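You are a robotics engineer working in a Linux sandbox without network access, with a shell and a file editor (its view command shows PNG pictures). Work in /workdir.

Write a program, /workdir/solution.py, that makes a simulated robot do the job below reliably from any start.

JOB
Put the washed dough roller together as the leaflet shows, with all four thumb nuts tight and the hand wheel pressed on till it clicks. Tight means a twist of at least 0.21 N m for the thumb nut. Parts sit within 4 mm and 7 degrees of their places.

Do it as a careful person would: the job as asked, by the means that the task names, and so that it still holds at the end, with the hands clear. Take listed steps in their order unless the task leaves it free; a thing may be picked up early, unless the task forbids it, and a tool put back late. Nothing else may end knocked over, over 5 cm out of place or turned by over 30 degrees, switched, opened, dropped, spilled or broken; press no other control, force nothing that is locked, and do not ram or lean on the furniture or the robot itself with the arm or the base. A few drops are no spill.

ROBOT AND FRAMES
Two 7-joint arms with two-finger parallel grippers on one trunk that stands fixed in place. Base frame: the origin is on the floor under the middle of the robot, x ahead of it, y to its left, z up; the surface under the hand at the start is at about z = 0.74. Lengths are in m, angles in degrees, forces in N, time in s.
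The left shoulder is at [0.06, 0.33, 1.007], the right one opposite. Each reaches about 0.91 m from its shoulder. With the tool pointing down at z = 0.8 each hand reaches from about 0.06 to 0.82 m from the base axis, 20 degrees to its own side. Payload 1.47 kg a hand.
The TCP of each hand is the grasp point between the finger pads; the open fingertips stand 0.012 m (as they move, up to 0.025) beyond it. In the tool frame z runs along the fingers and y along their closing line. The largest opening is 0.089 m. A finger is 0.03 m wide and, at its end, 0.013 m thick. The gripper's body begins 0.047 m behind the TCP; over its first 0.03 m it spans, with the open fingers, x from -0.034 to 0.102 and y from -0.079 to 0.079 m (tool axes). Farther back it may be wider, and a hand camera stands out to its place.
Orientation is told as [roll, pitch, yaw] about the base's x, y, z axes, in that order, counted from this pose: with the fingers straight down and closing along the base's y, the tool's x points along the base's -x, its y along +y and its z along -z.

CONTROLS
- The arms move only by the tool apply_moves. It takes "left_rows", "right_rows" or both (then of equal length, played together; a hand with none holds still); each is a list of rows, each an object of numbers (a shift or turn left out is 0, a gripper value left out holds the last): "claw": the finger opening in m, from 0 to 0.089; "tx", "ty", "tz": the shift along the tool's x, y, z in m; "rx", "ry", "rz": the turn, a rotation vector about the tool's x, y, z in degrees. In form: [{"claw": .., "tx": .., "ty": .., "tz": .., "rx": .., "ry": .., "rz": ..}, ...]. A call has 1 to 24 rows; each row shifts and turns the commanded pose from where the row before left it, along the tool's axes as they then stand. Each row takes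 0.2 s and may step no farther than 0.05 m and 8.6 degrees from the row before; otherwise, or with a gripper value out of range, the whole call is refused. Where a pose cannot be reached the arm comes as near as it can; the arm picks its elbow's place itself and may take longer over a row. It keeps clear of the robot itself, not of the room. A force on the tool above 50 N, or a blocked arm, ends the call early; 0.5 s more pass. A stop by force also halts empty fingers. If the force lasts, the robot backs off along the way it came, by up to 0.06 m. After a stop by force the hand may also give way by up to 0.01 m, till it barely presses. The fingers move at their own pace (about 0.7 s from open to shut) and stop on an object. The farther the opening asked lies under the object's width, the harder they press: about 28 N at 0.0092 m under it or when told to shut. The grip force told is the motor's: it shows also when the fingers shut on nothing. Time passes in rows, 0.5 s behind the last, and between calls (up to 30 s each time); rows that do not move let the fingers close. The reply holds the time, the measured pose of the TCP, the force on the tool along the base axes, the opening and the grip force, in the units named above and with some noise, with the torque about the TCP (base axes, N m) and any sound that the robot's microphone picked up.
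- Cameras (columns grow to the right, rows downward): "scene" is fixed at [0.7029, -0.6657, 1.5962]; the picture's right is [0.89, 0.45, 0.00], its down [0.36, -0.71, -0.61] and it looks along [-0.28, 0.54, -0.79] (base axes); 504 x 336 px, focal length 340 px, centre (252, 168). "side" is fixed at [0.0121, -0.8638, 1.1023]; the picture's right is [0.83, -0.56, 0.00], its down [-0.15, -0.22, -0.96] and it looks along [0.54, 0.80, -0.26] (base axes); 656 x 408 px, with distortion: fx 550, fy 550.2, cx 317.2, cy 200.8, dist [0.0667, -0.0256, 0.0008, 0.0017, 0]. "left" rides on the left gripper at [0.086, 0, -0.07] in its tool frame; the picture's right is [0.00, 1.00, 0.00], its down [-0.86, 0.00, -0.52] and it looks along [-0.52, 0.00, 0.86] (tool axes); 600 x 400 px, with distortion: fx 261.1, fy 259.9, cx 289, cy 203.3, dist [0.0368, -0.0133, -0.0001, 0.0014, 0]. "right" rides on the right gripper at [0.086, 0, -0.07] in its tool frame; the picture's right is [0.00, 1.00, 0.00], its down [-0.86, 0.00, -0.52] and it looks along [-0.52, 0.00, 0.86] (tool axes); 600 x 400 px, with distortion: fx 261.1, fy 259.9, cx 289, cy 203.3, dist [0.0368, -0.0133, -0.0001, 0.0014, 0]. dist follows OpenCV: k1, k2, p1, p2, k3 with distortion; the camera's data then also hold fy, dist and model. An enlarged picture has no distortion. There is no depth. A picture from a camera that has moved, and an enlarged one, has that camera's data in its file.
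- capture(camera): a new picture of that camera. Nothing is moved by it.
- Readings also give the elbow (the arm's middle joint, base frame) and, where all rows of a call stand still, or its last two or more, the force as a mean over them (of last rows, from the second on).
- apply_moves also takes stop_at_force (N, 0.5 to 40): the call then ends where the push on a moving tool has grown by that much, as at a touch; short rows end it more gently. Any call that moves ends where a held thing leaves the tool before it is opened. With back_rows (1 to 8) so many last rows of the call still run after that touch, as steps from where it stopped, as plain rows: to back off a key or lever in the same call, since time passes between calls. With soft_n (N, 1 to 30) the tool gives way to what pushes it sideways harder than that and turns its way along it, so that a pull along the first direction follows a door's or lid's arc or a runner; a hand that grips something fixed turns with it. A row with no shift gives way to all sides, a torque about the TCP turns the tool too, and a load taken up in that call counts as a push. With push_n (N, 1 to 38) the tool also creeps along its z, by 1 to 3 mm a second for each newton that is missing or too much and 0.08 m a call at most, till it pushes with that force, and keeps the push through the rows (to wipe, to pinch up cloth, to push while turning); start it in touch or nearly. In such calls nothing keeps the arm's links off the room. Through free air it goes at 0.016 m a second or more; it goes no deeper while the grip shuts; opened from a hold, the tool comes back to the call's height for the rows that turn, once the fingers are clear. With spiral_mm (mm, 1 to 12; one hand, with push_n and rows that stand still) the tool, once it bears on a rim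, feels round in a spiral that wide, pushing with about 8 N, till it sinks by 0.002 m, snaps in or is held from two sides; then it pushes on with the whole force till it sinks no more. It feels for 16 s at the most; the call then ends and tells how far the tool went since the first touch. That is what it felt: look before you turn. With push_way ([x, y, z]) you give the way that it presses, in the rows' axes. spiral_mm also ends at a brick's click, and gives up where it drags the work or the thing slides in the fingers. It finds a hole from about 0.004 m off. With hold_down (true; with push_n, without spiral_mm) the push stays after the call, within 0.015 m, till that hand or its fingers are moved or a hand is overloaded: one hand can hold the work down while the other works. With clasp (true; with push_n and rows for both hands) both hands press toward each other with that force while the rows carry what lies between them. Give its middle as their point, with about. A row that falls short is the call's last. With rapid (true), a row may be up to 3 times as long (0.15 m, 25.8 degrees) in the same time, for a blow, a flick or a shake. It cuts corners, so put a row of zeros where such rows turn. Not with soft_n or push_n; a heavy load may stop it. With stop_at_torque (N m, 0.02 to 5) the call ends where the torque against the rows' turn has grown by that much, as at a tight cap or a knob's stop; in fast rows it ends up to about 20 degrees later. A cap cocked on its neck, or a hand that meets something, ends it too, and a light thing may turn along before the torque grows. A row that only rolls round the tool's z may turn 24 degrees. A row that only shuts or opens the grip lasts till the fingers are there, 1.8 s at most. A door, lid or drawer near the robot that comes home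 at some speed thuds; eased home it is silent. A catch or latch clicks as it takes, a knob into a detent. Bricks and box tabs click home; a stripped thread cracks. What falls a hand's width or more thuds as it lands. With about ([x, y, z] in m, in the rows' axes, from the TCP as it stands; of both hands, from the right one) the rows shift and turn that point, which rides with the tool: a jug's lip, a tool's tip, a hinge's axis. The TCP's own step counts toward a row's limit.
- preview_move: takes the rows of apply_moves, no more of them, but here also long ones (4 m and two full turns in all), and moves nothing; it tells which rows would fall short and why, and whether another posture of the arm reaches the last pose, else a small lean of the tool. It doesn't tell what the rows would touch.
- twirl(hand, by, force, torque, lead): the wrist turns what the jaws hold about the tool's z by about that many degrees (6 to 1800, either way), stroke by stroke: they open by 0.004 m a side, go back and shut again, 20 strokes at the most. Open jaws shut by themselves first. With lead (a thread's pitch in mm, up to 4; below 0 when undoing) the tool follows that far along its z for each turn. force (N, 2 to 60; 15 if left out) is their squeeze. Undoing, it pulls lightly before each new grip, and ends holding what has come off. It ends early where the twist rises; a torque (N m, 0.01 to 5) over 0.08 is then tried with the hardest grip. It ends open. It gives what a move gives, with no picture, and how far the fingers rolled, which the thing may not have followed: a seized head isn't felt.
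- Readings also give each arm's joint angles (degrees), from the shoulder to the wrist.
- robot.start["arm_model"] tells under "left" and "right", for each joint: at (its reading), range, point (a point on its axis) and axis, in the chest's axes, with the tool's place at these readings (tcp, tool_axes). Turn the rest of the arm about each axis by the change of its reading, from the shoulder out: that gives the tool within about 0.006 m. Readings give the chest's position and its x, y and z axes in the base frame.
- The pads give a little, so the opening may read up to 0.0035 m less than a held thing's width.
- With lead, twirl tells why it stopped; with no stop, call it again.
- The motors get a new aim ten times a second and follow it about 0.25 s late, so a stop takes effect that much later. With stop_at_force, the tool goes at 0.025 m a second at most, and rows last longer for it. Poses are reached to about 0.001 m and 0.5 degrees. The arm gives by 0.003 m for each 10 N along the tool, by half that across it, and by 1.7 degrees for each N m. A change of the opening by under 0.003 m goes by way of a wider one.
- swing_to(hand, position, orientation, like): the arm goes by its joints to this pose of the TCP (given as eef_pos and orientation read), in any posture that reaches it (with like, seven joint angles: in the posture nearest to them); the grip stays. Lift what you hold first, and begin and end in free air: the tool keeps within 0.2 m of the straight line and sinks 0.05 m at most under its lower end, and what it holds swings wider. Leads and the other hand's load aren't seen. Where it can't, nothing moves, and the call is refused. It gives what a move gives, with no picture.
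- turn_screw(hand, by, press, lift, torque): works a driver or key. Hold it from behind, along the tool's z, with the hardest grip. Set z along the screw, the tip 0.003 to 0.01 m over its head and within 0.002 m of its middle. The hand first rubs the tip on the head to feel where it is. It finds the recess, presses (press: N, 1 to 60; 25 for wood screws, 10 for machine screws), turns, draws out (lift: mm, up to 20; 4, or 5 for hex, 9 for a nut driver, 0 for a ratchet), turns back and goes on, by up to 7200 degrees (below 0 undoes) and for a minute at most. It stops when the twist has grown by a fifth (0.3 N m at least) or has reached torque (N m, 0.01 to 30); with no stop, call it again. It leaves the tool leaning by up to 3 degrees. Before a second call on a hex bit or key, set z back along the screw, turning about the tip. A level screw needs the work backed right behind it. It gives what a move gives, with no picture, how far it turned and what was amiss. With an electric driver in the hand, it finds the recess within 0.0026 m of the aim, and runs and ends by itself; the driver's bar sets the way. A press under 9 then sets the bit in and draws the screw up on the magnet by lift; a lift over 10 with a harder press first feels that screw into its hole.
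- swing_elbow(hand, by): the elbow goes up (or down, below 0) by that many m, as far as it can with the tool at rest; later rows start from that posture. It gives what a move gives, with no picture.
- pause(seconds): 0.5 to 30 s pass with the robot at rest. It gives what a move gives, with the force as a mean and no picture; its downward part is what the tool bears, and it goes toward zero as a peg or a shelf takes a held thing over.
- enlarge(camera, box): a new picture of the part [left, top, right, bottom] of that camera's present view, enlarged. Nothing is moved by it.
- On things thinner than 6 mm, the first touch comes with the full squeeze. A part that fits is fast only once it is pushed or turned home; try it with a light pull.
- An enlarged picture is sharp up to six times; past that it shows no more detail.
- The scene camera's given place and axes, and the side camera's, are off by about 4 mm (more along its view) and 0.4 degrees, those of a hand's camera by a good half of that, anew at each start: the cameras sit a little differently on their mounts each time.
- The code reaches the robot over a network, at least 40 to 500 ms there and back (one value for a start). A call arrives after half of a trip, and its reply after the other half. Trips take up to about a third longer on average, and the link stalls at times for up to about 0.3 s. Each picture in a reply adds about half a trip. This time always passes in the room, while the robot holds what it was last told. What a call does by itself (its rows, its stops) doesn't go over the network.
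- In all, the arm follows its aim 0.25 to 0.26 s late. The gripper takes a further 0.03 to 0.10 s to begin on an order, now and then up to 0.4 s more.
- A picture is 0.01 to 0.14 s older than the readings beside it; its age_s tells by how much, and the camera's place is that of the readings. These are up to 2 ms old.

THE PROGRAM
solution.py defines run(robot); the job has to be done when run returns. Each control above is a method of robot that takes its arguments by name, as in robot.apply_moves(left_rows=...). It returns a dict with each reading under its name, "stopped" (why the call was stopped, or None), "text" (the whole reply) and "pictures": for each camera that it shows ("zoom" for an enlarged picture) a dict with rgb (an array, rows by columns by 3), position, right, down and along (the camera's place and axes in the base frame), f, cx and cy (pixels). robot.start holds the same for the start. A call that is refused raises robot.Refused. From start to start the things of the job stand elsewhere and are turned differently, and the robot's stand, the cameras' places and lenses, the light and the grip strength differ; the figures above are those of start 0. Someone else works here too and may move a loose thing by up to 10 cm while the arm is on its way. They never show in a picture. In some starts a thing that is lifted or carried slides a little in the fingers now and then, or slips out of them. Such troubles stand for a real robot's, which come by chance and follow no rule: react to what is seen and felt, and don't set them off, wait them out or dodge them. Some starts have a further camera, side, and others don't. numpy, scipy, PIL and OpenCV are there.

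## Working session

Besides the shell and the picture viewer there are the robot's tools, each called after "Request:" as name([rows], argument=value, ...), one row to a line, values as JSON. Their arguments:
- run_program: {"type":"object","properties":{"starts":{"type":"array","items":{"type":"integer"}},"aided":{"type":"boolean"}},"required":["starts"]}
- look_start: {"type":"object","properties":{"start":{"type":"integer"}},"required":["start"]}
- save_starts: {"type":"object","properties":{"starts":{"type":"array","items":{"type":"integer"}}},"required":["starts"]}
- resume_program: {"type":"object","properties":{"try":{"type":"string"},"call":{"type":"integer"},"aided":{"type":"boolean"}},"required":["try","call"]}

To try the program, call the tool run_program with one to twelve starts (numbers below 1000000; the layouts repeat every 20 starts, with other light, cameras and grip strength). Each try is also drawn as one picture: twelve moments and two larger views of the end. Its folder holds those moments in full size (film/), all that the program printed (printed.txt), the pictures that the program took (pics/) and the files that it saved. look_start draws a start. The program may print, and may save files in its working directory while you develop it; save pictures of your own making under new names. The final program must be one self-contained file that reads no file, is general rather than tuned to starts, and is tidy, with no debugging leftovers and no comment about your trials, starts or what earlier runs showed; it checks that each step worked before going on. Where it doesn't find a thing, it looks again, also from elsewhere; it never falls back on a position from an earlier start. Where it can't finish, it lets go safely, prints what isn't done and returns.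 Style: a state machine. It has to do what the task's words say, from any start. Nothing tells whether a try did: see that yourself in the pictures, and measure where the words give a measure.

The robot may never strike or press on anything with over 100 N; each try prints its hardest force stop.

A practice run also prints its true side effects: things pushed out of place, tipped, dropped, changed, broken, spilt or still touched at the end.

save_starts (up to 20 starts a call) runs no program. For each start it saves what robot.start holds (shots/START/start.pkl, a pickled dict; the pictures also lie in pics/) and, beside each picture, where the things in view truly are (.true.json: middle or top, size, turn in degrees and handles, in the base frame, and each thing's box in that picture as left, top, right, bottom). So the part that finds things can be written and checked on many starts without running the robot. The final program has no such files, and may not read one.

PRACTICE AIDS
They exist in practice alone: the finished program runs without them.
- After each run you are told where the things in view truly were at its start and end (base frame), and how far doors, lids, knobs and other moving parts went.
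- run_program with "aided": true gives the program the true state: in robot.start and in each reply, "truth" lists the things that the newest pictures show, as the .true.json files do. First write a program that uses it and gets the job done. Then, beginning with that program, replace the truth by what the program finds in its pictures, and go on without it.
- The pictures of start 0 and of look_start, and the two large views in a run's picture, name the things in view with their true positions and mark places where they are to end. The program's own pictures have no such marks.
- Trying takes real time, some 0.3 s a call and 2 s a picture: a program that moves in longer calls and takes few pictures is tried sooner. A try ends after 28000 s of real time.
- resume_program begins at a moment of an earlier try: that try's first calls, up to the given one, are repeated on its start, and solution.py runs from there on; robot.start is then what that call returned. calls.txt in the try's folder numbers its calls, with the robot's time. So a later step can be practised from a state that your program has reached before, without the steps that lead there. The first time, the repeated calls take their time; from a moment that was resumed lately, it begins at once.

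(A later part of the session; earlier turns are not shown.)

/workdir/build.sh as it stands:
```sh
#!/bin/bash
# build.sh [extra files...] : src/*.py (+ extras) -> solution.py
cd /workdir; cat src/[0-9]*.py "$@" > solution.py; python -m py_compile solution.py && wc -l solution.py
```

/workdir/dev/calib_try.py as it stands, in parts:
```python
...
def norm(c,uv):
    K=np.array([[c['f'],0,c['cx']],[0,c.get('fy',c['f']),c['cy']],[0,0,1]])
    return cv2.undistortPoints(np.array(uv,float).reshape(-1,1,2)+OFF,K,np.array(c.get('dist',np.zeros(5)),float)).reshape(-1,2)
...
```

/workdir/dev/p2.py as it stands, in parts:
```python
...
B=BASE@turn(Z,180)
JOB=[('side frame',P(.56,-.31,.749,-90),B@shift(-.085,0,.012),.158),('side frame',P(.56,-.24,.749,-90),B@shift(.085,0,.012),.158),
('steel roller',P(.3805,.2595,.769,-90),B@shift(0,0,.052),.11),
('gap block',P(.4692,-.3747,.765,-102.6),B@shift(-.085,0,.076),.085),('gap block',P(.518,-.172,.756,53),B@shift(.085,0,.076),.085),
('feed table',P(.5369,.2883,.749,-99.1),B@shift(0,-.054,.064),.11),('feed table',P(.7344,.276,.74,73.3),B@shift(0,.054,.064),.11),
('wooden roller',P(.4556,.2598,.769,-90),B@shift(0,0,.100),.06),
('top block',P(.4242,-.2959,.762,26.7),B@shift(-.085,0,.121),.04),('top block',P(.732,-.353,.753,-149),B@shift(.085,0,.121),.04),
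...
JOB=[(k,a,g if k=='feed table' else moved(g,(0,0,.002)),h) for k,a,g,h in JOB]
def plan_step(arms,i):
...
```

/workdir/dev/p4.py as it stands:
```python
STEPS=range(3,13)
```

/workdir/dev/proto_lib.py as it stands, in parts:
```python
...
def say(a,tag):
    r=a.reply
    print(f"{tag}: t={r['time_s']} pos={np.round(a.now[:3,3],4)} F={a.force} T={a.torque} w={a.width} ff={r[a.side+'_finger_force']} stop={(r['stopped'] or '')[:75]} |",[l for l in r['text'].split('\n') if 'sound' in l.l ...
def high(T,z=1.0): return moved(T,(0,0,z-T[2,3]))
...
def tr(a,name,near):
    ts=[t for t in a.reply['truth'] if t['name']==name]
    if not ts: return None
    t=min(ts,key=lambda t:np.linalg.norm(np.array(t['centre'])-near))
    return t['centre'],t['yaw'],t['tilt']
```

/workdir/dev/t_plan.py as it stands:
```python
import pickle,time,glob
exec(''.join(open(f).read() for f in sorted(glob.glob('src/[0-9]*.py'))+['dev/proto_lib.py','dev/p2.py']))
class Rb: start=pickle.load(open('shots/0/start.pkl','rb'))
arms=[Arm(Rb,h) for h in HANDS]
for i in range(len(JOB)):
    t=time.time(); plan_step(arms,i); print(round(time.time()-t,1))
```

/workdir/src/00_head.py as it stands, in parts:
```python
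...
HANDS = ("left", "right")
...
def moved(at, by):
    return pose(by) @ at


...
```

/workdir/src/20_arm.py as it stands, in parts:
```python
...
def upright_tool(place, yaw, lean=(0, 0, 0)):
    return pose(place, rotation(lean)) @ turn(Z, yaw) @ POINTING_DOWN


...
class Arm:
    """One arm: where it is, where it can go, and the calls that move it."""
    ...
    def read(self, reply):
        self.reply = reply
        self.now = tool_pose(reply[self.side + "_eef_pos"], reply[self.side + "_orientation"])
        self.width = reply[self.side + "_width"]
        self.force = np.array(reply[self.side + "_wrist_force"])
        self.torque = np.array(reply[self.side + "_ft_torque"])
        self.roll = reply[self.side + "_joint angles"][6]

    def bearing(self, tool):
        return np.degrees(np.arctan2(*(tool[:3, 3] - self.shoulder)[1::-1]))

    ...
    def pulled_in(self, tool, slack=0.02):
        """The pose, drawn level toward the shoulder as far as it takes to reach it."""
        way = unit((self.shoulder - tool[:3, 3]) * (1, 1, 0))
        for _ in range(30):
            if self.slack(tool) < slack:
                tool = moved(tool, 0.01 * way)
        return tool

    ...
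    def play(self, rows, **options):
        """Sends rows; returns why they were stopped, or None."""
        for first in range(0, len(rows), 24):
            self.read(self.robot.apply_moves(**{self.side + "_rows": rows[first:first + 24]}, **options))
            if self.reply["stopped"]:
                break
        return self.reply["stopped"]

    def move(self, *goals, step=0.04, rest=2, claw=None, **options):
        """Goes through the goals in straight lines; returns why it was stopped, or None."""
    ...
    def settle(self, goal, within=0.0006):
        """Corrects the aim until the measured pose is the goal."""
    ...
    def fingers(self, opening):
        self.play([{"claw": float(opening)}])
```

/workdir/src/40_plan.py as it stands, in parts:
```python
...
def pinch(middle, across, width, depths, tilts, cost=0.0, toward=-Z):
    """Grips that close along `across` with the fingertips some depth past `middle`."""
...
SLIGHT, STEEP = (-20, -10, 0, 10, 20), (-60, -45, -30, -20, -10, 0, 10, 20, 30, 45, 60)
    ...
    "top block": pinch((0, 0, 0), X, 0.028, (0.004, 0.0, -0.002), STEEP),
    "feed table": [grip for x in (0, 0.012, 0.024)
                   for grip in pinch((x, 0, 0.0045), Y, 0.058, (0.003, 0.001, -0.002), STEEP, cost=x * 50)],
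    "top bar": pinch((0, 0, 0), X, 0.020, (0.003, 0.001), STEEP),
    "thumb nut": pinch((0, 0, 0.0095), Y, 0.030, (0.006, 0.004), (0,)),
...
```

```bash
cd /workdir && python - <<'E'
s=open('src/40_plan.py').read()
a=s.index('    "feed table": [grip'); b=s.index('    "top bar": pinch')
s=s[:a]+'''    "feed table": [grip for y in (-0.014, 0.014, -0.019, 0.019)
                   for grip in pinch((0.063, y, 0.018), X, 0.006, (0.005, 0.002), STEEP, cost=abs(y) * 50)],
'''+s[b:]
open('src/40_plan.py','w').write(s)
E
echo "STEPS=range(5,13)" > dev/p4.py; sed -i 's/range(len(JOB))/range(5,len(JOB))/' dev/t_plan.py; python dev/t_plan.py;  ./build.sh dev/proto_lib.py dev/p2.py dev/p3.py dev/p4.py; tail -3 runs/013_start0/calls.txt
```

```text
### 5 feed table left cost 1.59 tcp [0.063  0.019  0.0407] z [ 0.  0. -1.] x [ 0. -1.  0.] pick 0.00 open 0.022 clr 0.0060 place 0.04 open 0.014 clr 0.0057
1.8
### 6 feed table left cost 1.90 tcp [0.063  0.019  0.0407] z [ 0.  0. -1.] x [-0.  1.  0.] pick 0.32 open 0.022 clr 0.0060 place 0.03 open 0.014 clr 0.0057
2.0
### 7 wooden roller left cost 0.10 tcp [0.     0.     0.0099] z [ 0.  0. -1.] x [ 1. -0.  0.] pick 0.09 open 0.056 clr 0.0060 place 0.00 open 0.048 clr 0.0060
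0.5
### 8 top block right cost 1.91 tcp [0.     0.     0.0268] z [ 0.  0. -1.] x [ 0. -1.  0.] pick 0.05 open 0.044 clr 0.0060 place 0.66 open 0.036 clr 0.0036
2.2
### 9 top block right cost 1.88 tcp [0.     0.     0.0268] z [ 0.  0. -1.] x [ 0. -1.  0.] pick 0.02 open 0.044 clr 0.0060 place 0.65 open 0.036 clr 0.0036
1.5
### 10 top bar left cost 0.53 tcp [0.    0.    0.022] z [ 0.  0. -1.] x [-0.  1.  0.] pick 0.07 open 0.036 clr 0.0060 place 0.46 open 0.028 clr 0.0040
0.4
### 11 top bar left cost 0.62 tcp [0.    0.    0.022] z [ 0.  0. -1.] x [-0.  1.  0.] pick 0.14 open 0.036 clr 0.0060 place 0.47 open 0.028 clr 0.0040
0.3
### 12 thumb nut right cost 0.01 tcp [0.     0.     0.0282] z [ 0.  0. -1.] x [ 1. -0.  0.] pick 0.00 open 0.046 clr 0.0060 place 0.01 open 0.038 clr 0.0060
0.4
### 13 thumb nut right cost 0.00 tcp [0.     0.     0.0282] z [ 0.  0. -1.] x [ 1. -0.  0.] pick 0.00 open 0.046 clr 0.0060 place 0.00 open 0.038 clr 0.0060
0.2
### 14 hand wheel right cost 1.26 tcp [0.0031 0.     0.0121] z [-0.17  0.   -0.98] x [-0.98  0.    0.17] pick 0.47 open 0.068 clr 0.0060 place 0.55 open 0.060 clr 0.0045
2.2
629 solution.py
63 166.0 s capture
64 167.3 s apply_moves
65 170.5 s apply_moves
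```

Request:
resume_program(try="013_start0", call=65, aided=true)

```text
start 0: the program ran to its end; ended at 536 s after 102 calls; force stops 0; side effects: none; picture: runs/014_start0/film.png
truly, at the start (base frame, m): roller base middle [0.379, -0.058, 0.821], turned 95.0 degrees; steel roller middle [0.381, 0.25, 0.769], turned -180.0 degrees; wooden roller middle [0.456, 0.26, 0.769], turned -180.0 degrees; side frame middle [0.56, -0.24, 0.81], turned -90.0 degrees; gap block middle [0.469, -0.375, 0.765], turned -102.0 degrees; top block middle [0.732, -0.353, 0.753], turned -149.0 degrees; top bar middle [0.615, 0.335, 0.761], turned -180.0 degrees; feed table middle [0.734, 0.276, 0.753], turned 73.0 degrees; side frame middle [0.56, -0.31, 0.81], turned -90.0 degrees; gap block middle [0.518, -0.172, 0.756], turned 53.0 degrees; top block middle [0.424, -0.296, 0.762], turned 27.0 degrees; top bar middle [0.615, 0.185, 0.761], turned -180.0 degrees; feed table middle [0.537, 0.288, 0.762], turned -99.0 degrees; hand wheel middle [0.561, -0.412, 0.775], turned 178.0 degrees; thumb nut middle [0.69, -0.294, 0.747], turned -169.0 degrees; thumb nut middle [0.575, -0.117, 0.747], turned -59.0 degrees
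truly, at the end (base frame, m): roller base middle [0.379, -0.058, 0.821], turned 95.0 degrees; steel roller middle [0.381, -0.067, 0.794], turned -175.0 degrees; wooden roller middle [0.38, -0.057, 0.841], turned -175.0 degrees; side frame middle [0.386, -0.142, 0.815], turned -85.0 degrees; gap block middle [0.373, 0.028, 0.818], turned -85.0 degrees; top block middle [0.386, -0.143, 0.862], turned -85.0 degrees; top bar middle [0.386, -0.143, 0.882], turned 95.0 degrees; feed table middle [0.432, -0.053, 0.817], turned 95.0 degrees; side frame middle [0.372, 0.027, 0.815], turned -85.0 degrees; gap block middle [0.386, -0.142, 0.818], turned 94.0 degrees; top block middle [0.373, 0.028, 0.862], turned 95.0 degrees; top bar middle [0.373, 0.026, 0.882], turned -85.0 degrees; feed table middle [0.326, -0.062, 0.817], turned -85.0 degrees; hand wheel middle [0.561, -0.412, 0.775], turned 178.0 degrees; thumb nut middle [0.69, -0.294, 0.747], turned -169.0 degrees; thumb nut middle [0.408, 0.03, 0.895], turned -171.0 degrees
 0.00 open 0.046 clr 0.0060 place 0.01 open 0.038 clr 0.0060
at pick: t=395.8 pos=[ 0.5745 -0.117   0.7679] F=[0.2 0.3 0.1] T=[0.03 0.02 0.05] w=0.0456 ff=0.0 stop= | []
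closed: t=397.5 pos=[ 0.5746 -0.117   0.768 ] F=[1.  0.2 0.4] T=[0.   0.01 0.01] w=0.0289 ff=28.1 stop= | []
lifted: t=399.7 pos=[ 0.5744 -0.1173  0.7985] F=[ 0.2  0.1 -0.1] T=[-0.01  0.01  0.01] w=0.0289 ff=28.4 stop= | []
   weight [0.06, -0.29, -0.12] ([0.575, -0.117, 0.778], -59.0, 1)
above: t=409.0 pos=[0.4076 0.03   0.9399] F=[ 0.8 -0.2 -0.8] T=[ 0.   -0.01 -0.01] w=0.0289 ff=28.0 stop= | []
    ([0.408, 0.03, 0.923], -70.0, 0)
down: t=411.4 pos=[0.4071 0.0297 0.9183] F=[-0.1  0.4  1. ] T=[0.   0.02 0.02] w=0.0289 ff=27.6 stop=stopped in row 3 (right hand): the force on the tool changed by as much as  | []
   off [-1.   0.1  3.1] ([0.408, 0.03, 0.902], -70.0, 0)
twirl: t=472.9 pos=[0.4082 0.0299 0.9164] F=[ 0.   0.  -0.2] T=[0.   0.01 0.02] w=0.0441 ff=0.0 stop= | []
ft_finger_force: 0.0
left_joint angles: [36.8, -59.4, -17.1, 139.3, -14.8, 98.8, -54.3]
left_elbow: [-0.1113, 0.479, 1.2]
right_eef_pos: [0.4082, 0.0299, 0.9164]
right_orientation: [-0.3, 0.2, 84.4]
right_wrist_force: [0.0, 0.0, -0.2]
right_mean force: [0.01, 0.15, -0.31]
right_ft_torque: [0.0, 0.01, 0.02]
right_width: 0.0441
right_finger_force: 0.0
right_joint angles: [166.1, -19.2, -114.7, 114.2, -20.9, 59.3, 156.8]
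right_elbow: [0.1856, -0.3109, 1.2765]
chest position: [-0.0001, -0.0001, 1.007]
chest axes: [[1.0, 0.0, 0.0], [0.0, 1.0, 0.0], [0.0, 0.0, 1.0]]
fingers rolled: 1000.0
strokes: 7 ([0.408, 0.03, 0.898], 10.0, 0)
twirl: t=532.4 pos=[0.4084 0.0302 0.9144] F=[-0.4 -0.2 -0.4] T=[ 0.   -0.02  0.03] w=0.0441 ff=0.0 stop= | []
t_finger_force: 0.1
left_joint angles: [36.7, -59.4, -17.1, 139.3, -14.8, 98.8, -54.3]
left_elbow: [-0.1113, 0.479, 1.2]
right_eef_pos: [0.4084, 0.0302, 0.9144]
right_orientation: [0.7, 0.0, 84.1]
right_wrist_force: [-0.4, -0.2, -0.4]
right_mean force: [0.07, -0.06, 0.06]
right_ft_torque: [0.0, -0.02, 0.03]
right_width: 0.0441
right_finger_force: 0.0
right_joint angles: [166.2, -20.3, -114.8, 113.7, -20.7, 59.7, 156.8]
right_elbow: [0.1893, -0.3098, 1.2739]
chest position: [-0.0001, -0.0001, 1.007]
chest axes: [[1.0, 0.0, 0.0], [0.0, 1.0, 0.0], [0.0, 0.0, 1.0]]
fingers rolled: 900.0
strokes: 6 ([0.408, 0.03, 0.895], -171.0, 0)
up: t=535.5 pos=[0.4083 0.0305 0.9643] F=[0.  0.4 0.4] T=[-0.04  0.05 -0.02] w=0.0441 ff=0.1 stop= | []
   end ([0.408, 0.03, 0.895], -171.0, 0) [0.4081 0.0296 0.887 ]
```

```bash
cd /workdir && grep -v -e '^at pick' -e '^opened' -e '^up:' -e '^left_' -e '^right_' -e ^chest -e ^lifted $(ls -d runs/*_start0* | tail -1)/printed.txt | cut -c1-260
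```

```text
### 5 feed table left cost 1.59 tcp [0.063  0.019  0.0407] z [ 0.  0. -1.] x [ 0. -1.  0.] pick 0.00 open 0.022 clr 0.0060 place 0.04 open 0.014 clr 0.0057
closed: t=183.2 pos=[0.5279 0.3531 0.7897] F=[-0.5  0.1  0.3] T=[ 0.01  0.   -0.02] w=0.006 ff=27.0 stop= | []
   weight [-0.25, 0.08, -0.6] ([0.537, 0.288, 0.792], -99.0, 0)
above: t=191.3 pos=[ 0.3016 -0.001   0.9546] F=[ 0.3  0.  -0.8] T=[0.06 0.03 0.01] w=0.006 ff=27.1 stop= | []
    ([0.326, -0.062, 0.927], -86.0, 0)
down: t=197.4 pos=[ 3.015e-01 -3.000e-04  8.445e-01] F=[ 0.   0.6 -0.2] T=[-0.01 -0.02 -0.01] w=0.006 ff=26.9 stop=stopped in row 14 (left hand): the force on the tool changed by as much as  | []
   off [ 0.3  0.8 -0.2] ([0.325, -0.062, 0.817], -85.0, 0)
   end ([0.326, -0.062, 0.817], -85.0, 0) [ 0.3252 -0.0623  0.804 ]
### 6 feed table left cost 1.90 tcp [0.063  0.019  0.0407] z [ 0.  0. -1.] x [-0.  1.  0.] pick 0.32 open 0.022 clr 0.0060 place 0.03 open 0.014 clr 0.0057
closed: t=213.4 pos=[0.7349 0.21   0.7815] F=[ 0.   0.4 -0.5] T=[0.   0.02 0.02] w=0.0062 ff=27.9 stop= | []
   weight [-0.33, 0.12, -0.82] ([0.734, 0.277, 0.782], 73.0, 0)
above: t=221.6 pos=[ 0.4573 -0.1146  0.9547] F=[-0.3 -0.3 -1.3] T=[-0.03 -0.03  0.03] w=0.0062 ff=26.8 stop= | []
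    ([0.432, -0.054, 0.926], 95.0, 0)
down: t=227.7 pos=[ 0.4567 -0.1137  0.8454] F=[-0.1  0.2  1.2] T=[-0.04 -0.04 -0.07] w=0.0062 ff=27.5 stop=stopped in row 14 (left hand): the force on the tool changed by as much as  | []
   off [-0.1  1.2  0.7] ([0.432, -0.053, 0.817], 95.0, 0)
   end ([0.432, -0.053, 0.817], 95.0, 0) [ 0.4328 -0.0537  0.804 ]
### 7 wooden roller left cost 0.10 tcp [0.     0.     0.0099] z [ 0.  0. -1.] x [ 1. -0.  0.] pick 0.09 open 0.056 clr 0.0060 place 0.00 open 0.048 clr 0.0060
closed: t=242.9 pos=[0.4556 0.26   0.7783] F=[-0.7 -0.2  0.2] T=[0.01 0.   0.07] w=0.0396 ff=28.1 stop= | []
   weight [-0.02, -0.06, -2.45] ([0.456, 0.261, 0.798], -180.0, 90)
above: t=249.4 pos=[ 0.3789 -0.0582  0.9119] F=[ 0.6  0.4 -2.7] T=[-0.01 -0.01  0.  ] w=0.0396 ff=28.0 stop= | []
    ([0.379, -0.058, 0.903], -177.0, 90)
down: t=253.5 pos=[ 0.3793 -0.0585  0.8509] F=[ 0.7 -0.9  2.6] T=[ 0.01  0.02 -0.03] w=0.0396 ff=27.9 stop= | []
   off [ 0.3 -0.5 -1. ] ([0.379, -0.058, 0.842], -175.0, 90)
   end ([0.38, -0.058, 0.842], -175.0, 90) [ 0.379 -0.058  0.842]
### 8 top block right cost 1.91 tcp [0.     0.     0.0268] z [ 0.  0. -1.] x [ 0. -1.  0.] pick 0.05 open 0.044 clr 0.0060 place 0.66 open 0.036 clr 0.0036
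closed: t=276.6 pos=[ 0.424  -0.2961  0.7893] F=[ 1.   0.2 -0.3] T=[ 0.    0.   -0.01] w=0.0277 ff=27.8 stop= | []
   weight [-0.15, 0.05, 0.14] ([0.424, -0.296, 0.792], 27.0, 0)
above: t=288.7 pos=[0.3715 0.026  0.9293] F=[0.7 0.  0.1] T=[0.01 0.   0.01] w=0.0277 ff=28.1 stop= | []
    ([0.372, 0.026, 0.902], 95.0, 0)
down: t=292.0 pos=[0.3725 0.0277 0.8895] F=[-1.3 -1.3  4.3] T=[-0.04  0.01  0.04] w=0.0277 ff=27.9 stop= | []
   off [ 0.3  1.  -0.3] ([0.373, 0.028, 0.862], 95.0, 0)
   end ([0.372, 0.028, 0.862], 95.0, 2) [0.3722 0.0267 0.863 ]
### 9 top block right cost 1.88 tcp [0.     0.     0.0268] z [ 0.  0. -1.] x [ 0. -1.  0.] pick 0.02 open 0.044 clr 0.0060 place 0.65 open 0.036 clr 0.0036
closed: t=309.1 pos=[ 0.7318 -0.3533  0.7801] F=[0.3 0.7 0.1] T=[-0.02  0.    0.02] w=0.0278 ff=27.6 stop= | []
   weight [0.11, 0.0, -0.07] ([0.731, -0.353, 0.783], -149.0, 0)
above: t=317.2 pos=[ 0.3861 -0.1427  0.9295] F=[ 0.  -0.2 -0.4] T=[-0.01  0.04 -0.01] w=0.0278 ff=27.8 stop= | []
    ([0.386, -0.143, 0.902], -85.0, 0)
down: t=320.3 pos=[ 0.3857 -0.1426  0.8892] F=[-0.6 -0.2  0.3] T=[ 0.   -0.04  0.02] w=0.0278 ff=28.4 stop=stopped in row 6 (right hand): the force on the tool changed by as much as  | []
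   off [-0.1  0.1 -0.6] ([0.386, -0.143, 0.862], -85.0, 0)
   end ([0.386, -0.143, 0.862], -85.0, 0) [ 0.3858 -0.1427  0.863 ]
### 10 top bar left cost 0.53 tcp [0.    0.    0.022] z [ 0.  0. -1.] x [-0.  1.  0.] pick 0.07 open 0.036 clr 0.0060 place 0.46 open 0.028 clr 0.0040
closed: t=338.2 pos=[0.6155 0.1856 0.783 ] F=[0.1 0.2 0.8] T=[-0.01 -0.05  0.01] w=0.02 ff=28.3 stop= | []
   weight [-0.11, -0.12, -0.45] ([0.615, 0.185, 0.791], 180.0, 0)
above: t=348.2 pos=[0.3721 0.0265 0.9391] F=[-0.1  0.6 -0.1] T=[-0.03 -0.02 -0.01] w=0.02 ff=28.0 stop= | []
    ([0.373, 0.026, 0.916], -85.0, 0)
down: t=351.2 pos=[0.3724 0.0263 0.9053] F=[-0.6  0.  -0.5] T=[ 0.02 -0.05  0.02] w=0.02 ff=27.6 stop=stopped in row 6 (left hand): the force on the tool changed by as much as w | []
   off [ 0.2 -0.4  1.3] ([0.373, 0.026, 0.882], -85.0, 0)
   end ([0.373, 0.026, 0.882], -85.0, 0) [0.3722 0.0267 0.882 ]
### 11 top bar left cost 0.62 tcp [0.    0.    0.022] z [ 0.  0. -1.] x [-0.  1.  0.] pick 0.14 open 0.036 clr 0.0060 place 0.47 open 0.028 clr 0.0040
closed: t=365.0 pos=[0.6151 0.335  0.784 ] F=[-0.2  0.2 -0.5] T=[0.01 0.   0.02] w=0.0199 ff=28.0 stop= | []
   weight [-0.28, 0.0, -0.36] ([0.615, 0.335, 0.79], -180.0, 0)
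above: t=375.3 pos=[ 0.3859 -0.1422  0.9392] F=[ 0.3 -0.7 -1. ] T=[-0.03  0.01 -0.01] w=0.0199 ff=27.6 stop= | []
    ([0.386, -0.142, 0.916], 94.0, 0)
down: t=378.3 pos=[ 0.3861 -0.1429  0.9052] F=[-0.3  0.3  0.7] T=[-0.02 -0.05  0.  ] w=0.0199 ff=27.8 stop=stopped in row 5 (left hand): the force on the tool changed by as much as w | []
   off [ 0.3 -0.2  1.2] ([0.386, -0.143, 0.882], 95.0, 0)
   end ([0.386, -0.143, 0.882], 95.0, 0) [ 0.3858 -0.1427  0.882 ]
### 12 thumb nut right cost 0.01 tcp [0.     0.     0.0282] z [ 0.  0. -1.] x [ 1. -0.  0.] pick 0.00 open 0.046 clr 0.0060 place 0.01 open 0.038 clr 0.0060
closed: t=397.5 pos=[ 0.5746 -0.117   0.768 ] F=[1.  0.2 0.4] T=[0.   0.01 0.01] w=0.0289 ff=28.1 stop= | []
   weight [0.06, -0.29, -0.12] ([0.575, -0.117, 0.778], -59.0, 1)
above: t=409.0 pos=[0.4076 0.03   0.9399] F=[ 0.8 -0.2 -0.8] T=[ 0.   -0.01 -0.01] w=0.0289 ff=28.0 stop= | []
    ([0.408, 0.03, 0.923], -70.0, 0)
down: t=411.4 pos=[0.4071 0.0297 0.9183] F=[-0.1  0.4  1. ] T=[0.   0.02 0.02] w=0.0289 ff=27.6 stop=stopped in row 3 (right hand): the force on the tool changed by as much as  | []
   off [-1.   0.1  3.1] ([0.408, 0.03, 0.902], -70.0, 0)
twirl: t=472.9 pos=[0.4082 0.0299 0.9164] F=[ 0.   0.  -0.2] T=[0.   0.01 0.02] w=0.0441 ff=0.0 stop= | []
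ft_finger_force: 0.0
fingers rolled: 1000.0
strokes: 7 ([0.408, 0.03, 0.898], 10.0, 0)
twirl: t=532.4 pos=[0.4084 0.0302 0.9144] F=[-0.4 -0.2 -0.4] T=[ 0.   -0.02  0.03] w=0.0441 ff=0.0 stop= | []
t_finger_force: 0.1
fingers rolled: 900.0
strokes: 6 ([0.408, 0.03, 0.895], -171.0, 0)
   end ([0.408, 0.03, 0.895], -171.0, 0) [0.4081 0.0296 0.887 ]
```

```bash
cd /workdir
tail -4 runs/014_start0/calls.txt; python - <<'E'
import pickle
s=pickle.load(open('shots/0/start.pkl','rb'))
print(s['arm_model']['right']['range'],s['arm_model']['right']['axis'][6],s['arm_model']['right']['tool_axes']); print(list(s.keys()))
E
cat > dev/p4.py <<'E'
def brief(r): return ' / '.join(l for l in r['text'].split('\n') if not l.startswith(('left_','right_','chest','time_s')))
def run(robot):
    robot.start={**pickle.load(open('/workdir/shots/0/start.pkl','rb')),**{k:v for k,v in robot.start.items() if k!='pictures'}}
    arms=[Arm(robot,h) for h in HANDS]; a=arms[1]
    goal=JOB[12][2]
    T=moved(a.now,(0,0,.9135-a.now[2,3])); a.move(T)
    a.read(robot.twirl(hand='right',by=400,force=15,torque=.3,lead=1.25)); say(a,'twirl'); print(brief(a.reply),tr(a,'thumb nut',goal[:3,3]))
    a.move(moved(a.now,(0,0,.05)))
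    i=13
    kind,at,goal,above=JOB[i]
    a,g,pk,pl=plan_step(arms,i); z=.97
    T=pk[1]
    a.move(a.pulled_in(high(T,z)),moved(T,(0,0,.04)),claw=pk[2])
    a.move(T,step=.01); a.settle(T,.001); a.fingers(0)
    T=pl[1]; T=upright_tool(T[:3,3],a.bearing(T)+180+130); pre=moved(T,(0,0,above))
    a.move(high(a.now,z),high(T,z),pre); a.settle(pre); say(a,'above'); print(a.roll)
    a.move(T,step=.01,stop_at_force=4); say(a,'down'); print(a.roll,tr(a,kind,goal[:3,3]))
    for k in range(11):
        a.play([{'claw':.026}]+[{'rz':24,'tz':.00125*24/360}]*11,stop_at_torque=.12); say(a,'turn'); print('   ',a.roll,tr(a,kind,goal[:3,3]),brief(a.reply))
        if a.reply['stopped']: break
        try: a.play([{'claw':.037}]+[{'rz':-66}]*4,rapid=True)
        except robot.Refused as e:
            if k==0: print(e)
            a.play([{'claw':.037}]+[{'rz':-24}]*11)
        print('   back',a.reply['time_s'],a.roll,a.now[:3,3])
    a.fingers(0)
    for k in range(14):
        a.play([{'rz':3},{'tx':0},{'tx':0}]); print(k,a.roll,a.torque,a.force,tr(a,kind,goal[:3,3]))
        if abs(a.torque[2])>.36: break
    a.fingers(.04); say(a,'open'); print(tr(a,kind,goal[:3,3]))
    a.move(moved(a.now,(0,0,.05)))
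    i=14
    kind,at,goal,above=JOB[i]
    a,g,pk,pl=plan_step(arms,i)
    T=pk[1]
    a.move(high(T,z),moved(T,(0,0,.05)),claw=pk[2]); robot.capture(camera='right')
    a.move(T,step=.01,stop_at_force=6); a.settle(T,.001); say(a,'at pick'); a.fingers(0); say(a,'closed')
    ax=B[:3,0]; T=pl[1]; pre=moved(T,.03*ax)
    a.move(high(a.now,z),high(pre,z),pre); a.settle(pre); say(a,'before'); print(tr(a,kind,goal[:3,3]),tr(a,'steel roller',goal[:3,3]))
    robot.capture(camera='right'); robot.capture(camera='side')
    for k in range(14):
        a.move(moved(pre,-(.010+.003*k)*ax),step=.003); print(k,round((a.now[:3,3]-T[:3,3])@ax*1000,1),a.force,a.torque,tr(a,kind,goal[:3,3]),tr(a,'steel roller',goal[:3,3]),tr(a,'roller base',goal[:3,3]),brief(a.reply))
        if np.linalg.norm(a.force)>25 or 'click' in a.reply['text']: break
    robot.capture(camera='right'); robot.capture(camera='side')
E
./build.sh dev/proto_lib.py dev/p2.py dev/p4.py
```

```text
164 411.6 s capture
165 472.9 s twirl
166 532.4 s twirl
167 535.5 s apply_moves
[[-175.0, 175.0], [-116.0, 118.0], [-175.0, 175.0], [-3.0, 181.0], [-175.0, 175.0], [-95.0, 178.0], [-175.0, 175.0]] [0.0001, 0.0, -1.0] [[-1.0, -0.0004, -0.0001], [-0.0004, 1.0, 0.0], [0.0001, 0.0, -1.0]]
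['stopped', 'text', 'time_s', 'left_eef_pos', 'left_orientation', 'left_wrist_force', 'left_ft_torque', 'left_width', 'left_finger_force', 'left_joint angles', 'left_elbow', 'right_eef_pos', 'right_orientation', 'right_wrist_force', 'right_ft_torque', 'right_width', 'right_finger_force', 'right_joint angles', 'right_elbow', 'chest position', 'chest axes', 'pictures', 'arm_model']
645 solution.py
```

Request:
resume_program(try="014_start0", call=167, aided=true)

```text
start 0: the program ran to its end; ended at 669 s after 71 calls; force stops 0; side effects: roll wheel is still touched; picture: runs/015_start0/film.png
truly, at the start (base frame, m): roller base middle [0.379, -0.058, 0.821], turned 95.0 degrees; steel roller middle [0.381, 0.25, 0.769], turned -180.0 degrees; wooden roller middle [0.456, 0.26, 0.769], turned -180.0 degrees; side frame middle [0.56, -0.24, 0.81], turned -90.0 degrees; gap block middle [0.469, -0.375, 0.765], turned -102.0 degrees; top block middle [0.732, -0.353, 0.753], turned -149.0 degrees; top bar middle [0.615, 0.335, 0.761], turned -180.0 degrees; feed table middle [0.734, 0.276, 0.753], turned 73.0 degrees; side frame middle [0.56, -0.31, 0.81], turned -90.0 degrees; gap block middle [0.518, -0.172, 0.756], turned 53.0 degrees; top block middle [0.424, -0.296, 0.762], turned 27.0 degrees; top bar middle [0.615, 0.185, 0.761], turned -180.0 degrees; feed table middle [0.537, 0.288, 0.762], turned -99.0 degrees; hand wheel middle [0.561, -0.412, 0.775], turned 178.0 degrees; thumb nut middle [0.69, -0.294, 0.747], turned -169.0 degrees; thumb nut middle [0.575, -0.117, 0.747], turned -59.0 degrees
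truly, at the end (base frame, m): roller base middle [0.378, -0.042, 0.821], turned 95.0 degrees; steel roller middle [0.378, -0.05, 0.794], turned -174.0 degrees; wooden roller middle [0.456, 0.26, 0.769], turned -180.0 degrees; side frame middle [0.385, -0.127, 0.815], turned -85.0 degrees; gap block middle [0.37, 0.044, 0.818], turned -85.0 degrees; top block middle [0.385, -0.127, 0.847], turned -85.0 degrees; top bar middle [0.615, 0.335, 0.761], turned -180.0 degrees; feed table middle [0.734, 0.276, 0.753], turned 73.0 degrees; side frame middle [0.37, 0.043, 0.815], turned -85.0 degrees; gap block middle [0.385, -0.126, 0.818], turned 95.0 degrees; top block middle [0.37, 0.043, 0.847], turned 96.0 degrees; top bar middle [0.615, 0.185, 0.761], turned -180.0 degrees; feed table middle [0.531, 0.328, 0.762], turned -106.0 degrees; hand wheel middle [0.388, -0.164, 0.795], turned 2.0 degrees; thumb nut middle [0.422, -0.123, 0.894], turned -10.0 degrees; thumb nut middle [0.406, 0.046, 0.894], turned -168.0 degrees
0.067, 0.794], -175.0, 90) ([0.379, -0.058, 0.821], 95.0, 0) right joints allow a turn about the tool's z of: [260.0, -150.0]
3 10.9 [ 0.  -0.4 -1.1] [-0.03  0.03  0.  ] ([0.389, -0.194, 0.794], 14.0, 91) ([0.38, -0.066, 0.794], -176.0, 90) ([0.379, -0.058, 0.821], 95.0, 0) right joints allow a turn about the tool's z of: [260.0, -150.0]
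4 7.5 [-0.4  1.4 -2.5] [-0.03  0.   -0.02] ([0.391, -0.191, 0.795], 7.0, 90) ([0.381, -0.066, 0.794], -174.0, 90) ([0.379, -0.058, 0.821], 95.0, 0) right joints allow a turn about the tool's z of: [250.0, -150.0]
5 5.1 [-0.2 -0.6 -2.1] [-0.07  0.03 -0.01] ([0.389, -0.188, 0.794], 11.0, 91) ([0.38, -0.066, 0.794], -175.0, 90) ([0.379, -0.058, 0.821], 95.0, 0) right joints allow a turn about the tool's z of: [250.0, -150.0]
6 3.0 [-0.1 -0.4 -2.4] [-0.06  0.03 -0.02] ([0.389, -0.186, 0.795], 10.0, 90) ([0.38, -0.066, 0.794], -175.0, 90) ([0.379, -0.058, 0.821], 95.0, 0) right joints allow a turn about the tool's z of: [250.0, -150.0]
7 -1.4 [ 0.2 -0.9 -2.8] [-0.07  0.   -0.01] ([0.389, -0.181, 0.794], 9.0, 90) ([0.38, -0.066, 0.794], -175.0, 90) ([0.379, -0.058, 0.821], 95.0, 0) right joints allow a turn about the tool's z of: [250.0, -150.0]
8 -2.6 [ 1.  -5.8 -4.1] [-0.03  0.09  0.08] ([0.389, -0.18, 0.794], 4.0, 90) ([0.38, -0.066, 0.794], -175.0, 90) ([0.379, -0.058, 0.821], 95.0, 0) right joints allow a turn about the tool's z of: [250.0, -150.0] / heard: snap
9 -2.7 [  0.7 -14.9  -1.5] [0.12 0.1  0.14] ([0.389, -0.18, 0.794], 4.0, 90) ([0.38, -0.066, 0.794], -175.0, 90) ([0.379, -0.058, 0.821], 95.0, 0) right joints allow a turn about the tool's z of: [250.0, -150.0]
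10 -5.8 [  0.8 -23.   -0.9] [-0.04 -0.09 -0.09] ([0.39, -0.178, 0.794], 3.0, 90) ([0.38, -0.063, 0.794], -175.0, 90) ([0.379, -0.055, 0.821], 95.0, 0) right joints allow a turn about the tool's z of: [250.0, -150.0]
11 -13.6 [  3.4 -21.8  -1. ] [-0.11 -0.03 -0.28] ([0.389, -0.17, 0.794], 3.0, 90) ([0.38, -0.056, 0.794], -175.0, 90) ([0.379, -0.048, 0.821], 95.0, 0) right joints allow a turn about the tool's z of: [250.0, -150.0]
12 -16.4 [  4.5 -22.3  -1.9] [-0.24 -0.03 -0.27] ([0.389, -0.168, 0.795], 2.0, 90) ([0.379, -0.053, 0.794], -174.0, 90) ([0.379, -0.045, 0.821], 96.0, 0) right joints allow a turn about the tool's z of: [250.0, -150.0]
13 -19.7 [  4.6 -19.4  -2.4] [-0.18 -0.03 -0.28] ([0.388, -0.164, 0.795], 2.0, 90) ([0.378, -0.05, 0.794], -174.0, 90) ([0.378, -0.042, 0.821], 95.0, 0) right joints allow a turn about the tool's z of: [250.0, -150.0]
```

```bash
cd /workdir && cat $(ls -d runs/*_start0* | tail -1)/printed.txt | cut -c1-330
```

```text
twirl: t=532.8 pos=[0.4087 0.0295 0.9132] F=[-0.9  0.5  0.2] T=[ 0.01 -0.01  0.01] w=0.044 ff=0.0 stop=the twist at the wrist rose to the torque asked for | []
fingers rolled: 312.0 / strokes: 4 / stopped: the twist at the wrist rose to the torque asked for ([0.408, 0.03, 0.894], -169.0, 0)
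### 13 thumb nut right cost 0.00 tcp [0.     0.     0.0282] z [ 0.  0. -1.] x [ 1. -0.  0.] pick 0.00 open 0.046 clr 0.0060 place 0.00 open 0.038 clr 0.0060
above: t=557.1 pos=[ 0.4216 -0.1399  0.9396] F=[ 0.6  0.6 -0.1] T=[0.03 0.03 0.01] w=0.0291 ff=28.1 stop= | []
-84.6
down: t=558.9 pos=[ 0.4215 -0.1395  0.923 ] F=[ 0.  -0.6  1.9] T=[-0.16  0.01 -0.06] w=0.0291 ff=27.6 stop=stopped in row 3 (right hand): the force on the tool changed by as much as  | []
-84.2 ([0.422, -0.14, 0.902], -11.0, 0)
turn: t=562.1 pos=[ 0.4215 -0.1402  0.9221] F=[-0.5 -3.1  2.2] T=[-0.05  0.02  0.01] w=0.0286 ff=9.7 stop= | []
    147.3 ([0.422, -0.14, 0.901], 88.0, 0) right joints allow a turn about the tool's z of: [30.0, -360.0]
row 2 steps farther than a row can; nothing moved
   back 566.0 -84.3 [ 0.4216 -0.1397  0.9218]
turn: t=569.4 pos=[ 0.4214 -0.1399  0.9207] F=[-0.8  0.   0.5] T=[-0.03  0.   -0.05] w=0.0295 ff=9.6 stop= | []
    146.6 ([0.422, -0.14, 0.9], -177.0, 0) right joints allow a turn about the tool's z of: [30.0, -360.0]
   back 573.1 -84.8 [ 0.4214 -0.1387  0.9208]
turn: t=576.4 pos=[ 0.4216 -0.1399  0.9198] F=[ 2.1 -3.   0.7] T=[-0.03  0.04  0.04] w=0.03 ff=9.6 stop= | []
    147.1 ([0.422, -0.14, 0.899], -81.0, 0) right joints allow a turn about the tool's z of: [30.0, -360.0]
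   back 580.1 -84.4 [ 0.4219 -0.1392  0.9199]
turn: t=583.5 pos=[ 0.4218 -0.1398  0.919 ] F=[-0.1 -0.2 -0.1] T=[ 0.02 -0.01 -0.06] w=0.0298 ff=10.3 stop= | []
    146.5 ([0.422, -0.14, 0.898], 16.0, 0) right joints allow a turn about the tool's z of: [30.0, -360.0]
   back 587.1 -84.5 [ 0.4221 -0.1391  0.9188]
turn: t=590.5 pos=[ 0.4217 -0.1403  0.9177] F=[-1.1 -4.5  2.2] T=[-0.09  0.01  0.02] w=0.0288 ff=7.2 stop= | []
    146.2 ([0.422, -0.14, 0.897], 119.0, 0) right joints allow a turn about the tool's z of: [30.0, -360.0]
   back 594.7 -85.2 [ 0.4218 -0.1393  0.9171]
turn: t=598.0 pos=[ 0.4217 -0.1396  0.9162] F=[ 0.3 -0.8  0. ] T=[-0.01  0.01  0.  ] w=0.0295 ff=9.1 stop= | []
    145.7 ([0.422, -0.14, 0.896], -146.0, 0) right joints allow a turn about the tool's z of: [30.0, -360.0]
   back 601.8 -85.5 [ 0.4216 -0.14    0.9162]
turn: t=605.2 pos=[ 0.4214 -0.1398  0.9147] F=[ 0.4 -0.5  0.8] T=[ 0.   -0.01  0.06] w=0.0298 ff=8.8 stop= | []
    145.6 ([0.422, -0.14, 0.896], -50.0, 0) right joints allow a turn about the tool's z of: [30.0, -360.0]
   back 608.9 -85.2 [ 0.4217 -0.1396  0.9156]
turn: t=612.3 pos=[ 0.4216 -0.1402  0.9143] F=[0.  0.5 0.2] T=[ 0.01 -0.04  0.  ] w=0.0302 ff=8.3 stop= | []
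    145.6 ([0.422, -0.14, 0.895], 47.0, 0) right joints allow a turn about the tool's z of: [30.0, -360.0]
   back 615.9 -85.2 [ 0.4215 -0.1393  0.9148]
turn: t=617.8 pos=[ 0.4219 -0.1403  0.9134] F=[ 0.8 -1.4 -1.1] T=[-0.02 -0.06 -0.03] w=0.0291 ff=7.0 stop=stopped in row 5 (right hand): the torque grew by the amount asked; the com | []
    -34.6 ([0.422, -0.14, 0.894], 1.0, 0) right joints allow a turn about the tool's z of: [240.0, -150.0] / stopped in row 5 (right hand): the torque grew by the amount asked; the commanded pose is now the measured one
0 -32.3 [-0.03  0.04  0.23] [ 1.7 -3.3 -0.1] ([0.422, -0.14, 0.894], -2.0, 0)
1 -30.0 [0.04 0.08 0.25] [ 1.1 -3.9  0.6] ([0.422, -0.14, 0.894], -5.0, 0)
2 -27.2 [0.01 0.06 0.21] [ 1.3 -2.3  0.1] ([0.422, -0.14, 0.894], -8.0, 0)
3 -24.9 [-0.05  0.23  0.24] [ 0.1 -4.9  1.3] ([0.422, -0.14, 0.894], -10.0, 0)
4 -21.6 [-0.02 -0.04  0.43] [-0.1  0.1  0.8] ([0.422, -0.14, 0.894], -11.0, 0)
open: t=627.0 pos=[ 0.4217 -0.1398  0.9132] F=[0.3 0.2 0. ] T=[ 0.    0.   -0.03] w=0.0405 ff=0.0 stop= | []
([0.422, -0.14, 0.894], -11.0, 0)
### 14 hand wheel right cost 1.26 tcp [0.0031 0.     0.0121] z [-0.17  0.   -0.98] x [-0.98  0.    0.17] pick 0.47 open 0.068 clr 0.0060 place 0.55 open 0.060 clr 0.0045
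at pick: t=638.1 pos=[ 0.5616 -0.4077  0.7874] F=[-0.2  0.  -0.5] T=[-0.01 -0.02 -0.03] w=0.0686 ff=0.0 stop= | []
closed: t=639.8 pos=[ 0.5614 -0.4077  0.7873] F=[ 0.2 -0.5 -0.2] T=[-0.02 -0.03 -0.02] w=0.0515 ff=27.9 stop= | []
before: t=645.8 pos=[ 0.3915 -0.2082  0.8061] F=[ 0.5 -0.2 -0.7] T=[ 0.   -0.02 -0.03] w=0.0515 ff=26.5 stop= | []
([0.392, -0.212, 0.794], 11.0, 91) ([0.381, -0.067, 0.794], -175.0, 90)
0 20.1 [ 0.3  0.4 -0.2] [-0.01  0.02 -0.01] ([0.391, -0.203, 0.794], 9.0, 90) ([0.381, -0.067, 0.794], -175.0, 90) ([0.379, -0.058, 0.821], 95.0, 0) right joints allow a turn about the tool's z of: [260.0, -150.0]
1 17.5 [0.6 0.7 0.4] [0.02 0.02 0.01] ([0.391, -0.2, 0.794], 9.0, 90) ([0.381, -0.067, 0.794], -175.0, 90) ([0.379, -0.058, 0.821], 95.0, 0) right joints allow a turn about the tool's z of: [260.0, -150.0]
2 13.8 [-0.4 -0.2 -0.5] [-0.03 -0.02  0.  ] ([0.391, -0.197, 0.794], 9.0, 90) ([0.381, -0.067, 0.794], -175.0, 90) ([0.379, -0.058, 0.821], 95.0, 0) right joints allow a turn about the tool's z of: [260.0, -150.0]
3 10.9 [ 0.  -0.4 -1.1] [-0.03  0.03  0.  ] ([0.389, -0.194, 0.794], 14.0, 91) ([0.38, -0.066, 0.794], -176.0, 90) ([0.379, -0.058, 0.821], 95.0, 0) right joints allow a turn about the tool's z of: [260.0, -150.0]
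4 7.5 [-0.4  1.4 -2.5] [-0.03  0.   -0.02] ([0.391, -0.191, 0.795], 7.0, 90) ([0.381, -0.066, 0.794], -174.0, 90) ([0.379, -0.058, 0.821], 95.0, 0) right joints allow a turn about the tool's z of: [250.0, -150.0]
5 5.1 [-0.2 -0.6 -2.1] [-0.07  0.03 -0.01] ([0.389, -0.188, 0.794], 11.0, 91) ([0.38, -0.066, 0.794], -175.0, 90) ([0.379, -0.058, 0.821], 95.0, 0) right joints allow a turn about the tool's z of: [250.0, -150.0]
6 3.0 [-0.1 -0.4 -2.4] [-0.06  0.03 -0.02] ([0.389, -0.186, 0.795], 10.0, 90) ([0.38, -0.066, 0.794], -175.0, 90) ([0.379, -0.058, 0.821], 95.0, 0) right joints allow a turn about the tool's z of: [250.0, -150.0]
7 -1.4 [ 0.2 -0.9 -2.8] [-0.07  0.   -0.01] ([0.389, -0.181, 0.794], 9.0, 90) ([0.38, -0.066, 0.794], -175.0, 90) ([0.379, -0.058, 0.821], 95.0, 0) right joints allow a turn about the tool's z of: [250.0, -150.0]
8 -2.6 [ 1.  -5.8 -4.1] [-0.03  0.09  0.08] ([0.389, -0.18, 0.794], 4.0, 90) ([0.38, -0.066, 0.794], -175.0, 90) ([0.379, -0.058, 0.821], 95.0, 0) right joints allow a turn about the tool's z of: [250.0, -150.0] / heard: snap
9 -2.7 [  0.7 -14.9  -1.5] [0.12 0.1  0.14] ([0.389, -0.18, 0.794], 4.0, 90) ([0.38, -0.066, 0.794], -175.0, 90) ([0.379, -0.058, 0.821], 95.0, 0) right joints allow a turn about the tool's z of: [250.0, -150.0]
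10 -5.8 [  0.8 -23.   -0.9] [-0.04 -0.09 -0.09] ([0.39, -0.178, 0.794], 3.0, 90) ([0.38, -0.063, 0.794], -175.0, 90) ([0.379, -0.055, 0.821], 95.0, 0) right joints allow a turn about the tool's z of: [250.0, -150.0]
11 -13.6 [  3.4 -21.8  -1. ] [-0.11 -0.03 -0.28] ([0.389, -0.17, 0.794], 3.0, 90) ([0.38, -0.056, 0.794], -175.0, 90) ([0.379, -0.048, 0.821], 95.0, 0) right joints allow a turn about the tool's z of: [250.0, -150.0]
12 -16.4 [  4.5 -22.3  -1.9] [-0.24 -0.03 -0.27] ([0.389, -0.168, 0.795], 2.0, 90) ([0.379, -0.053, 0.794], -174.0, 90) ([0.379, -0.045, 0.821], 96.0, 0) right joints allow a turn about the tool's z of: [250.0, -150.0]
13 -19.7 [  4.6 -19.4  -2.4] [-0.18 -0.03 -0.28] ([0.388, -0.164, 0.795], 2.0, 90) ([0.378, -0.05, 0.794], -174.0, 90) ([0.378, -0.042, 0.821], 95.0, 0) right joints allow a turn about the tool's z of: [250.0, -150.0]
```

View /workdir/runs/015_start0/film.png

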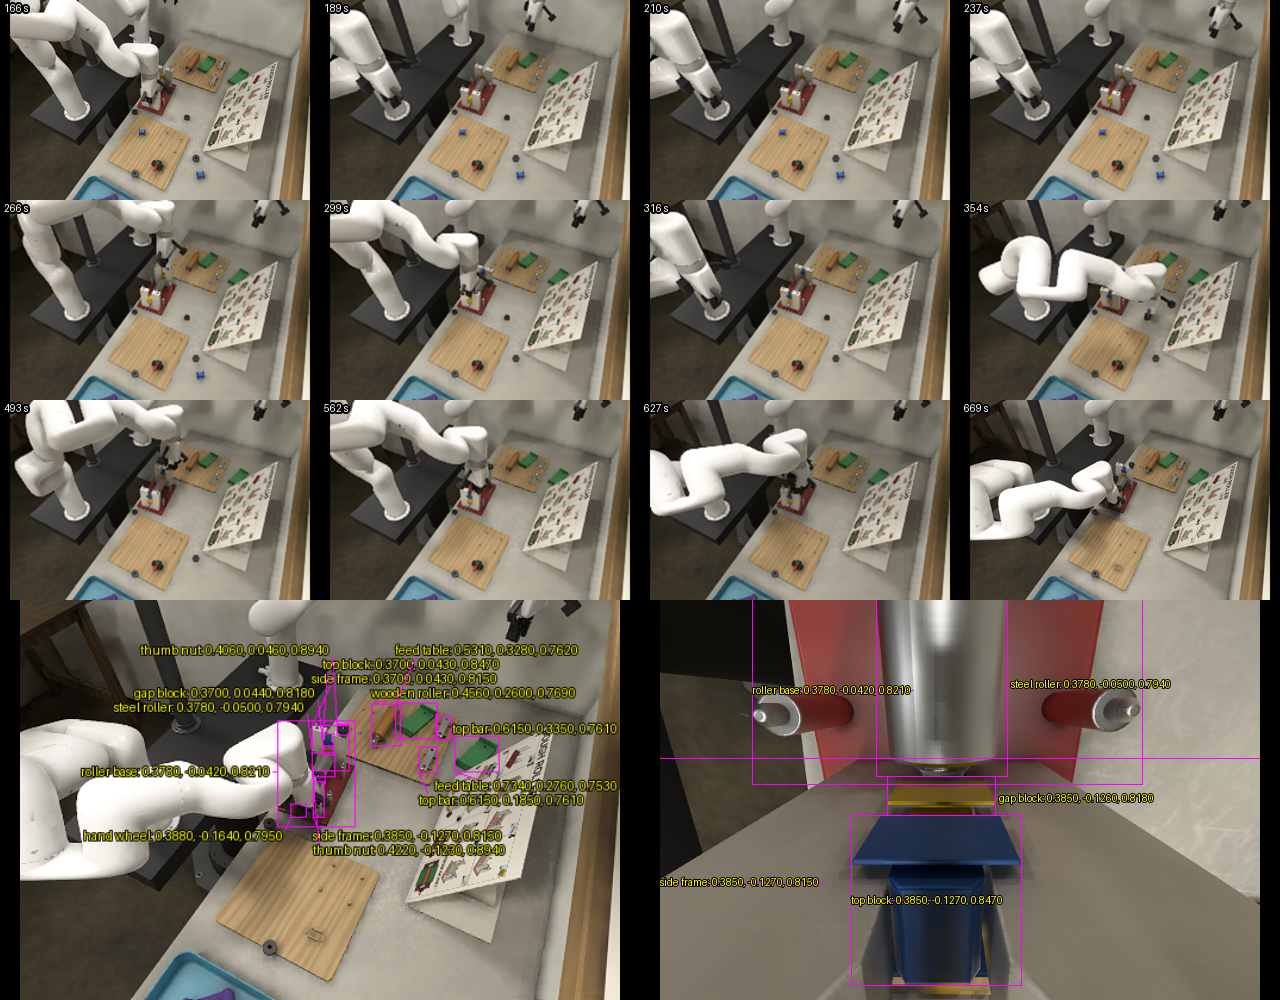

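```bash
cd /workdir && paste <(sed -n '60,100p' runs/014_start0/calls.txt) <(sed -n '60,100p' runs/015_start0/calls.txt) | head -24; ls runs/015_start0/pics runs/014_start0/pics | grep png | tr '\n' ' '
```

```text
60 159.7 s apply_moves	60 159.7 s apply_moves
61 159.9 s capture	61 159.9 s capture
62 164.6 s apply_moves	62 164.6 s apply_moves
63 164.9 s capture	63 164.9 s capture
64 166.2 s apply_moves	64 166.2 s apply_moves
65 169.4 s apply_moves	65 169.4 s apply_moves
66 174.8 s apply_moves	66 174.7 s apply_moves
67 179.2 s apply_moves	67 179.1 s apply_moves
68 182.0 s apply_moves	68 181.7 s apply_moves
69 183.2 s apply_moves	69 182.9 s apply_moves
70 185.3 s apply_moves	70 185.1 s apply_moves
71 189.9 s apply_moves	71 187.3 s apply_moves
72 191.3 s apply_moves	72 188.6 s apply_moves
73 191.6 s capture	73 188.8 s capture
74 197.4 s apply_moves	74 194.8 s apply_moves
75 197.7 s capture	75 195.0 s capture
76 199.0 s apply_moves	76 196.3 s apply_moves
77 202.2 s apply_moves	77 199.5 s apply_moves
78 209.4 s apply_moves	78 204.5 s apply_moves
79 212.1 s apply_moves	79 207.2 s apply_moves
80 213.4 s apply_moves	80 208.4 s apply_moves
81 215.6 s apply_moves	81 210.4 s apply_moves
82 220.2 s apply_moves	82 211.7 s apply_moves
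83 221.6 s apply_moves	83 213.0 s apply_moves
097_left.png 099_left.png 110_left.png 113_left.png 122_left.png 124_left.png 141_right.png 143_right.png 154_right.png 157_right.png 169_left.png 171_left.png 182_left.png 184_left.png 199_right.png 201_right.png 258_right.png 263_right.png 264_side.png 280_right.png 281_side.png 
```

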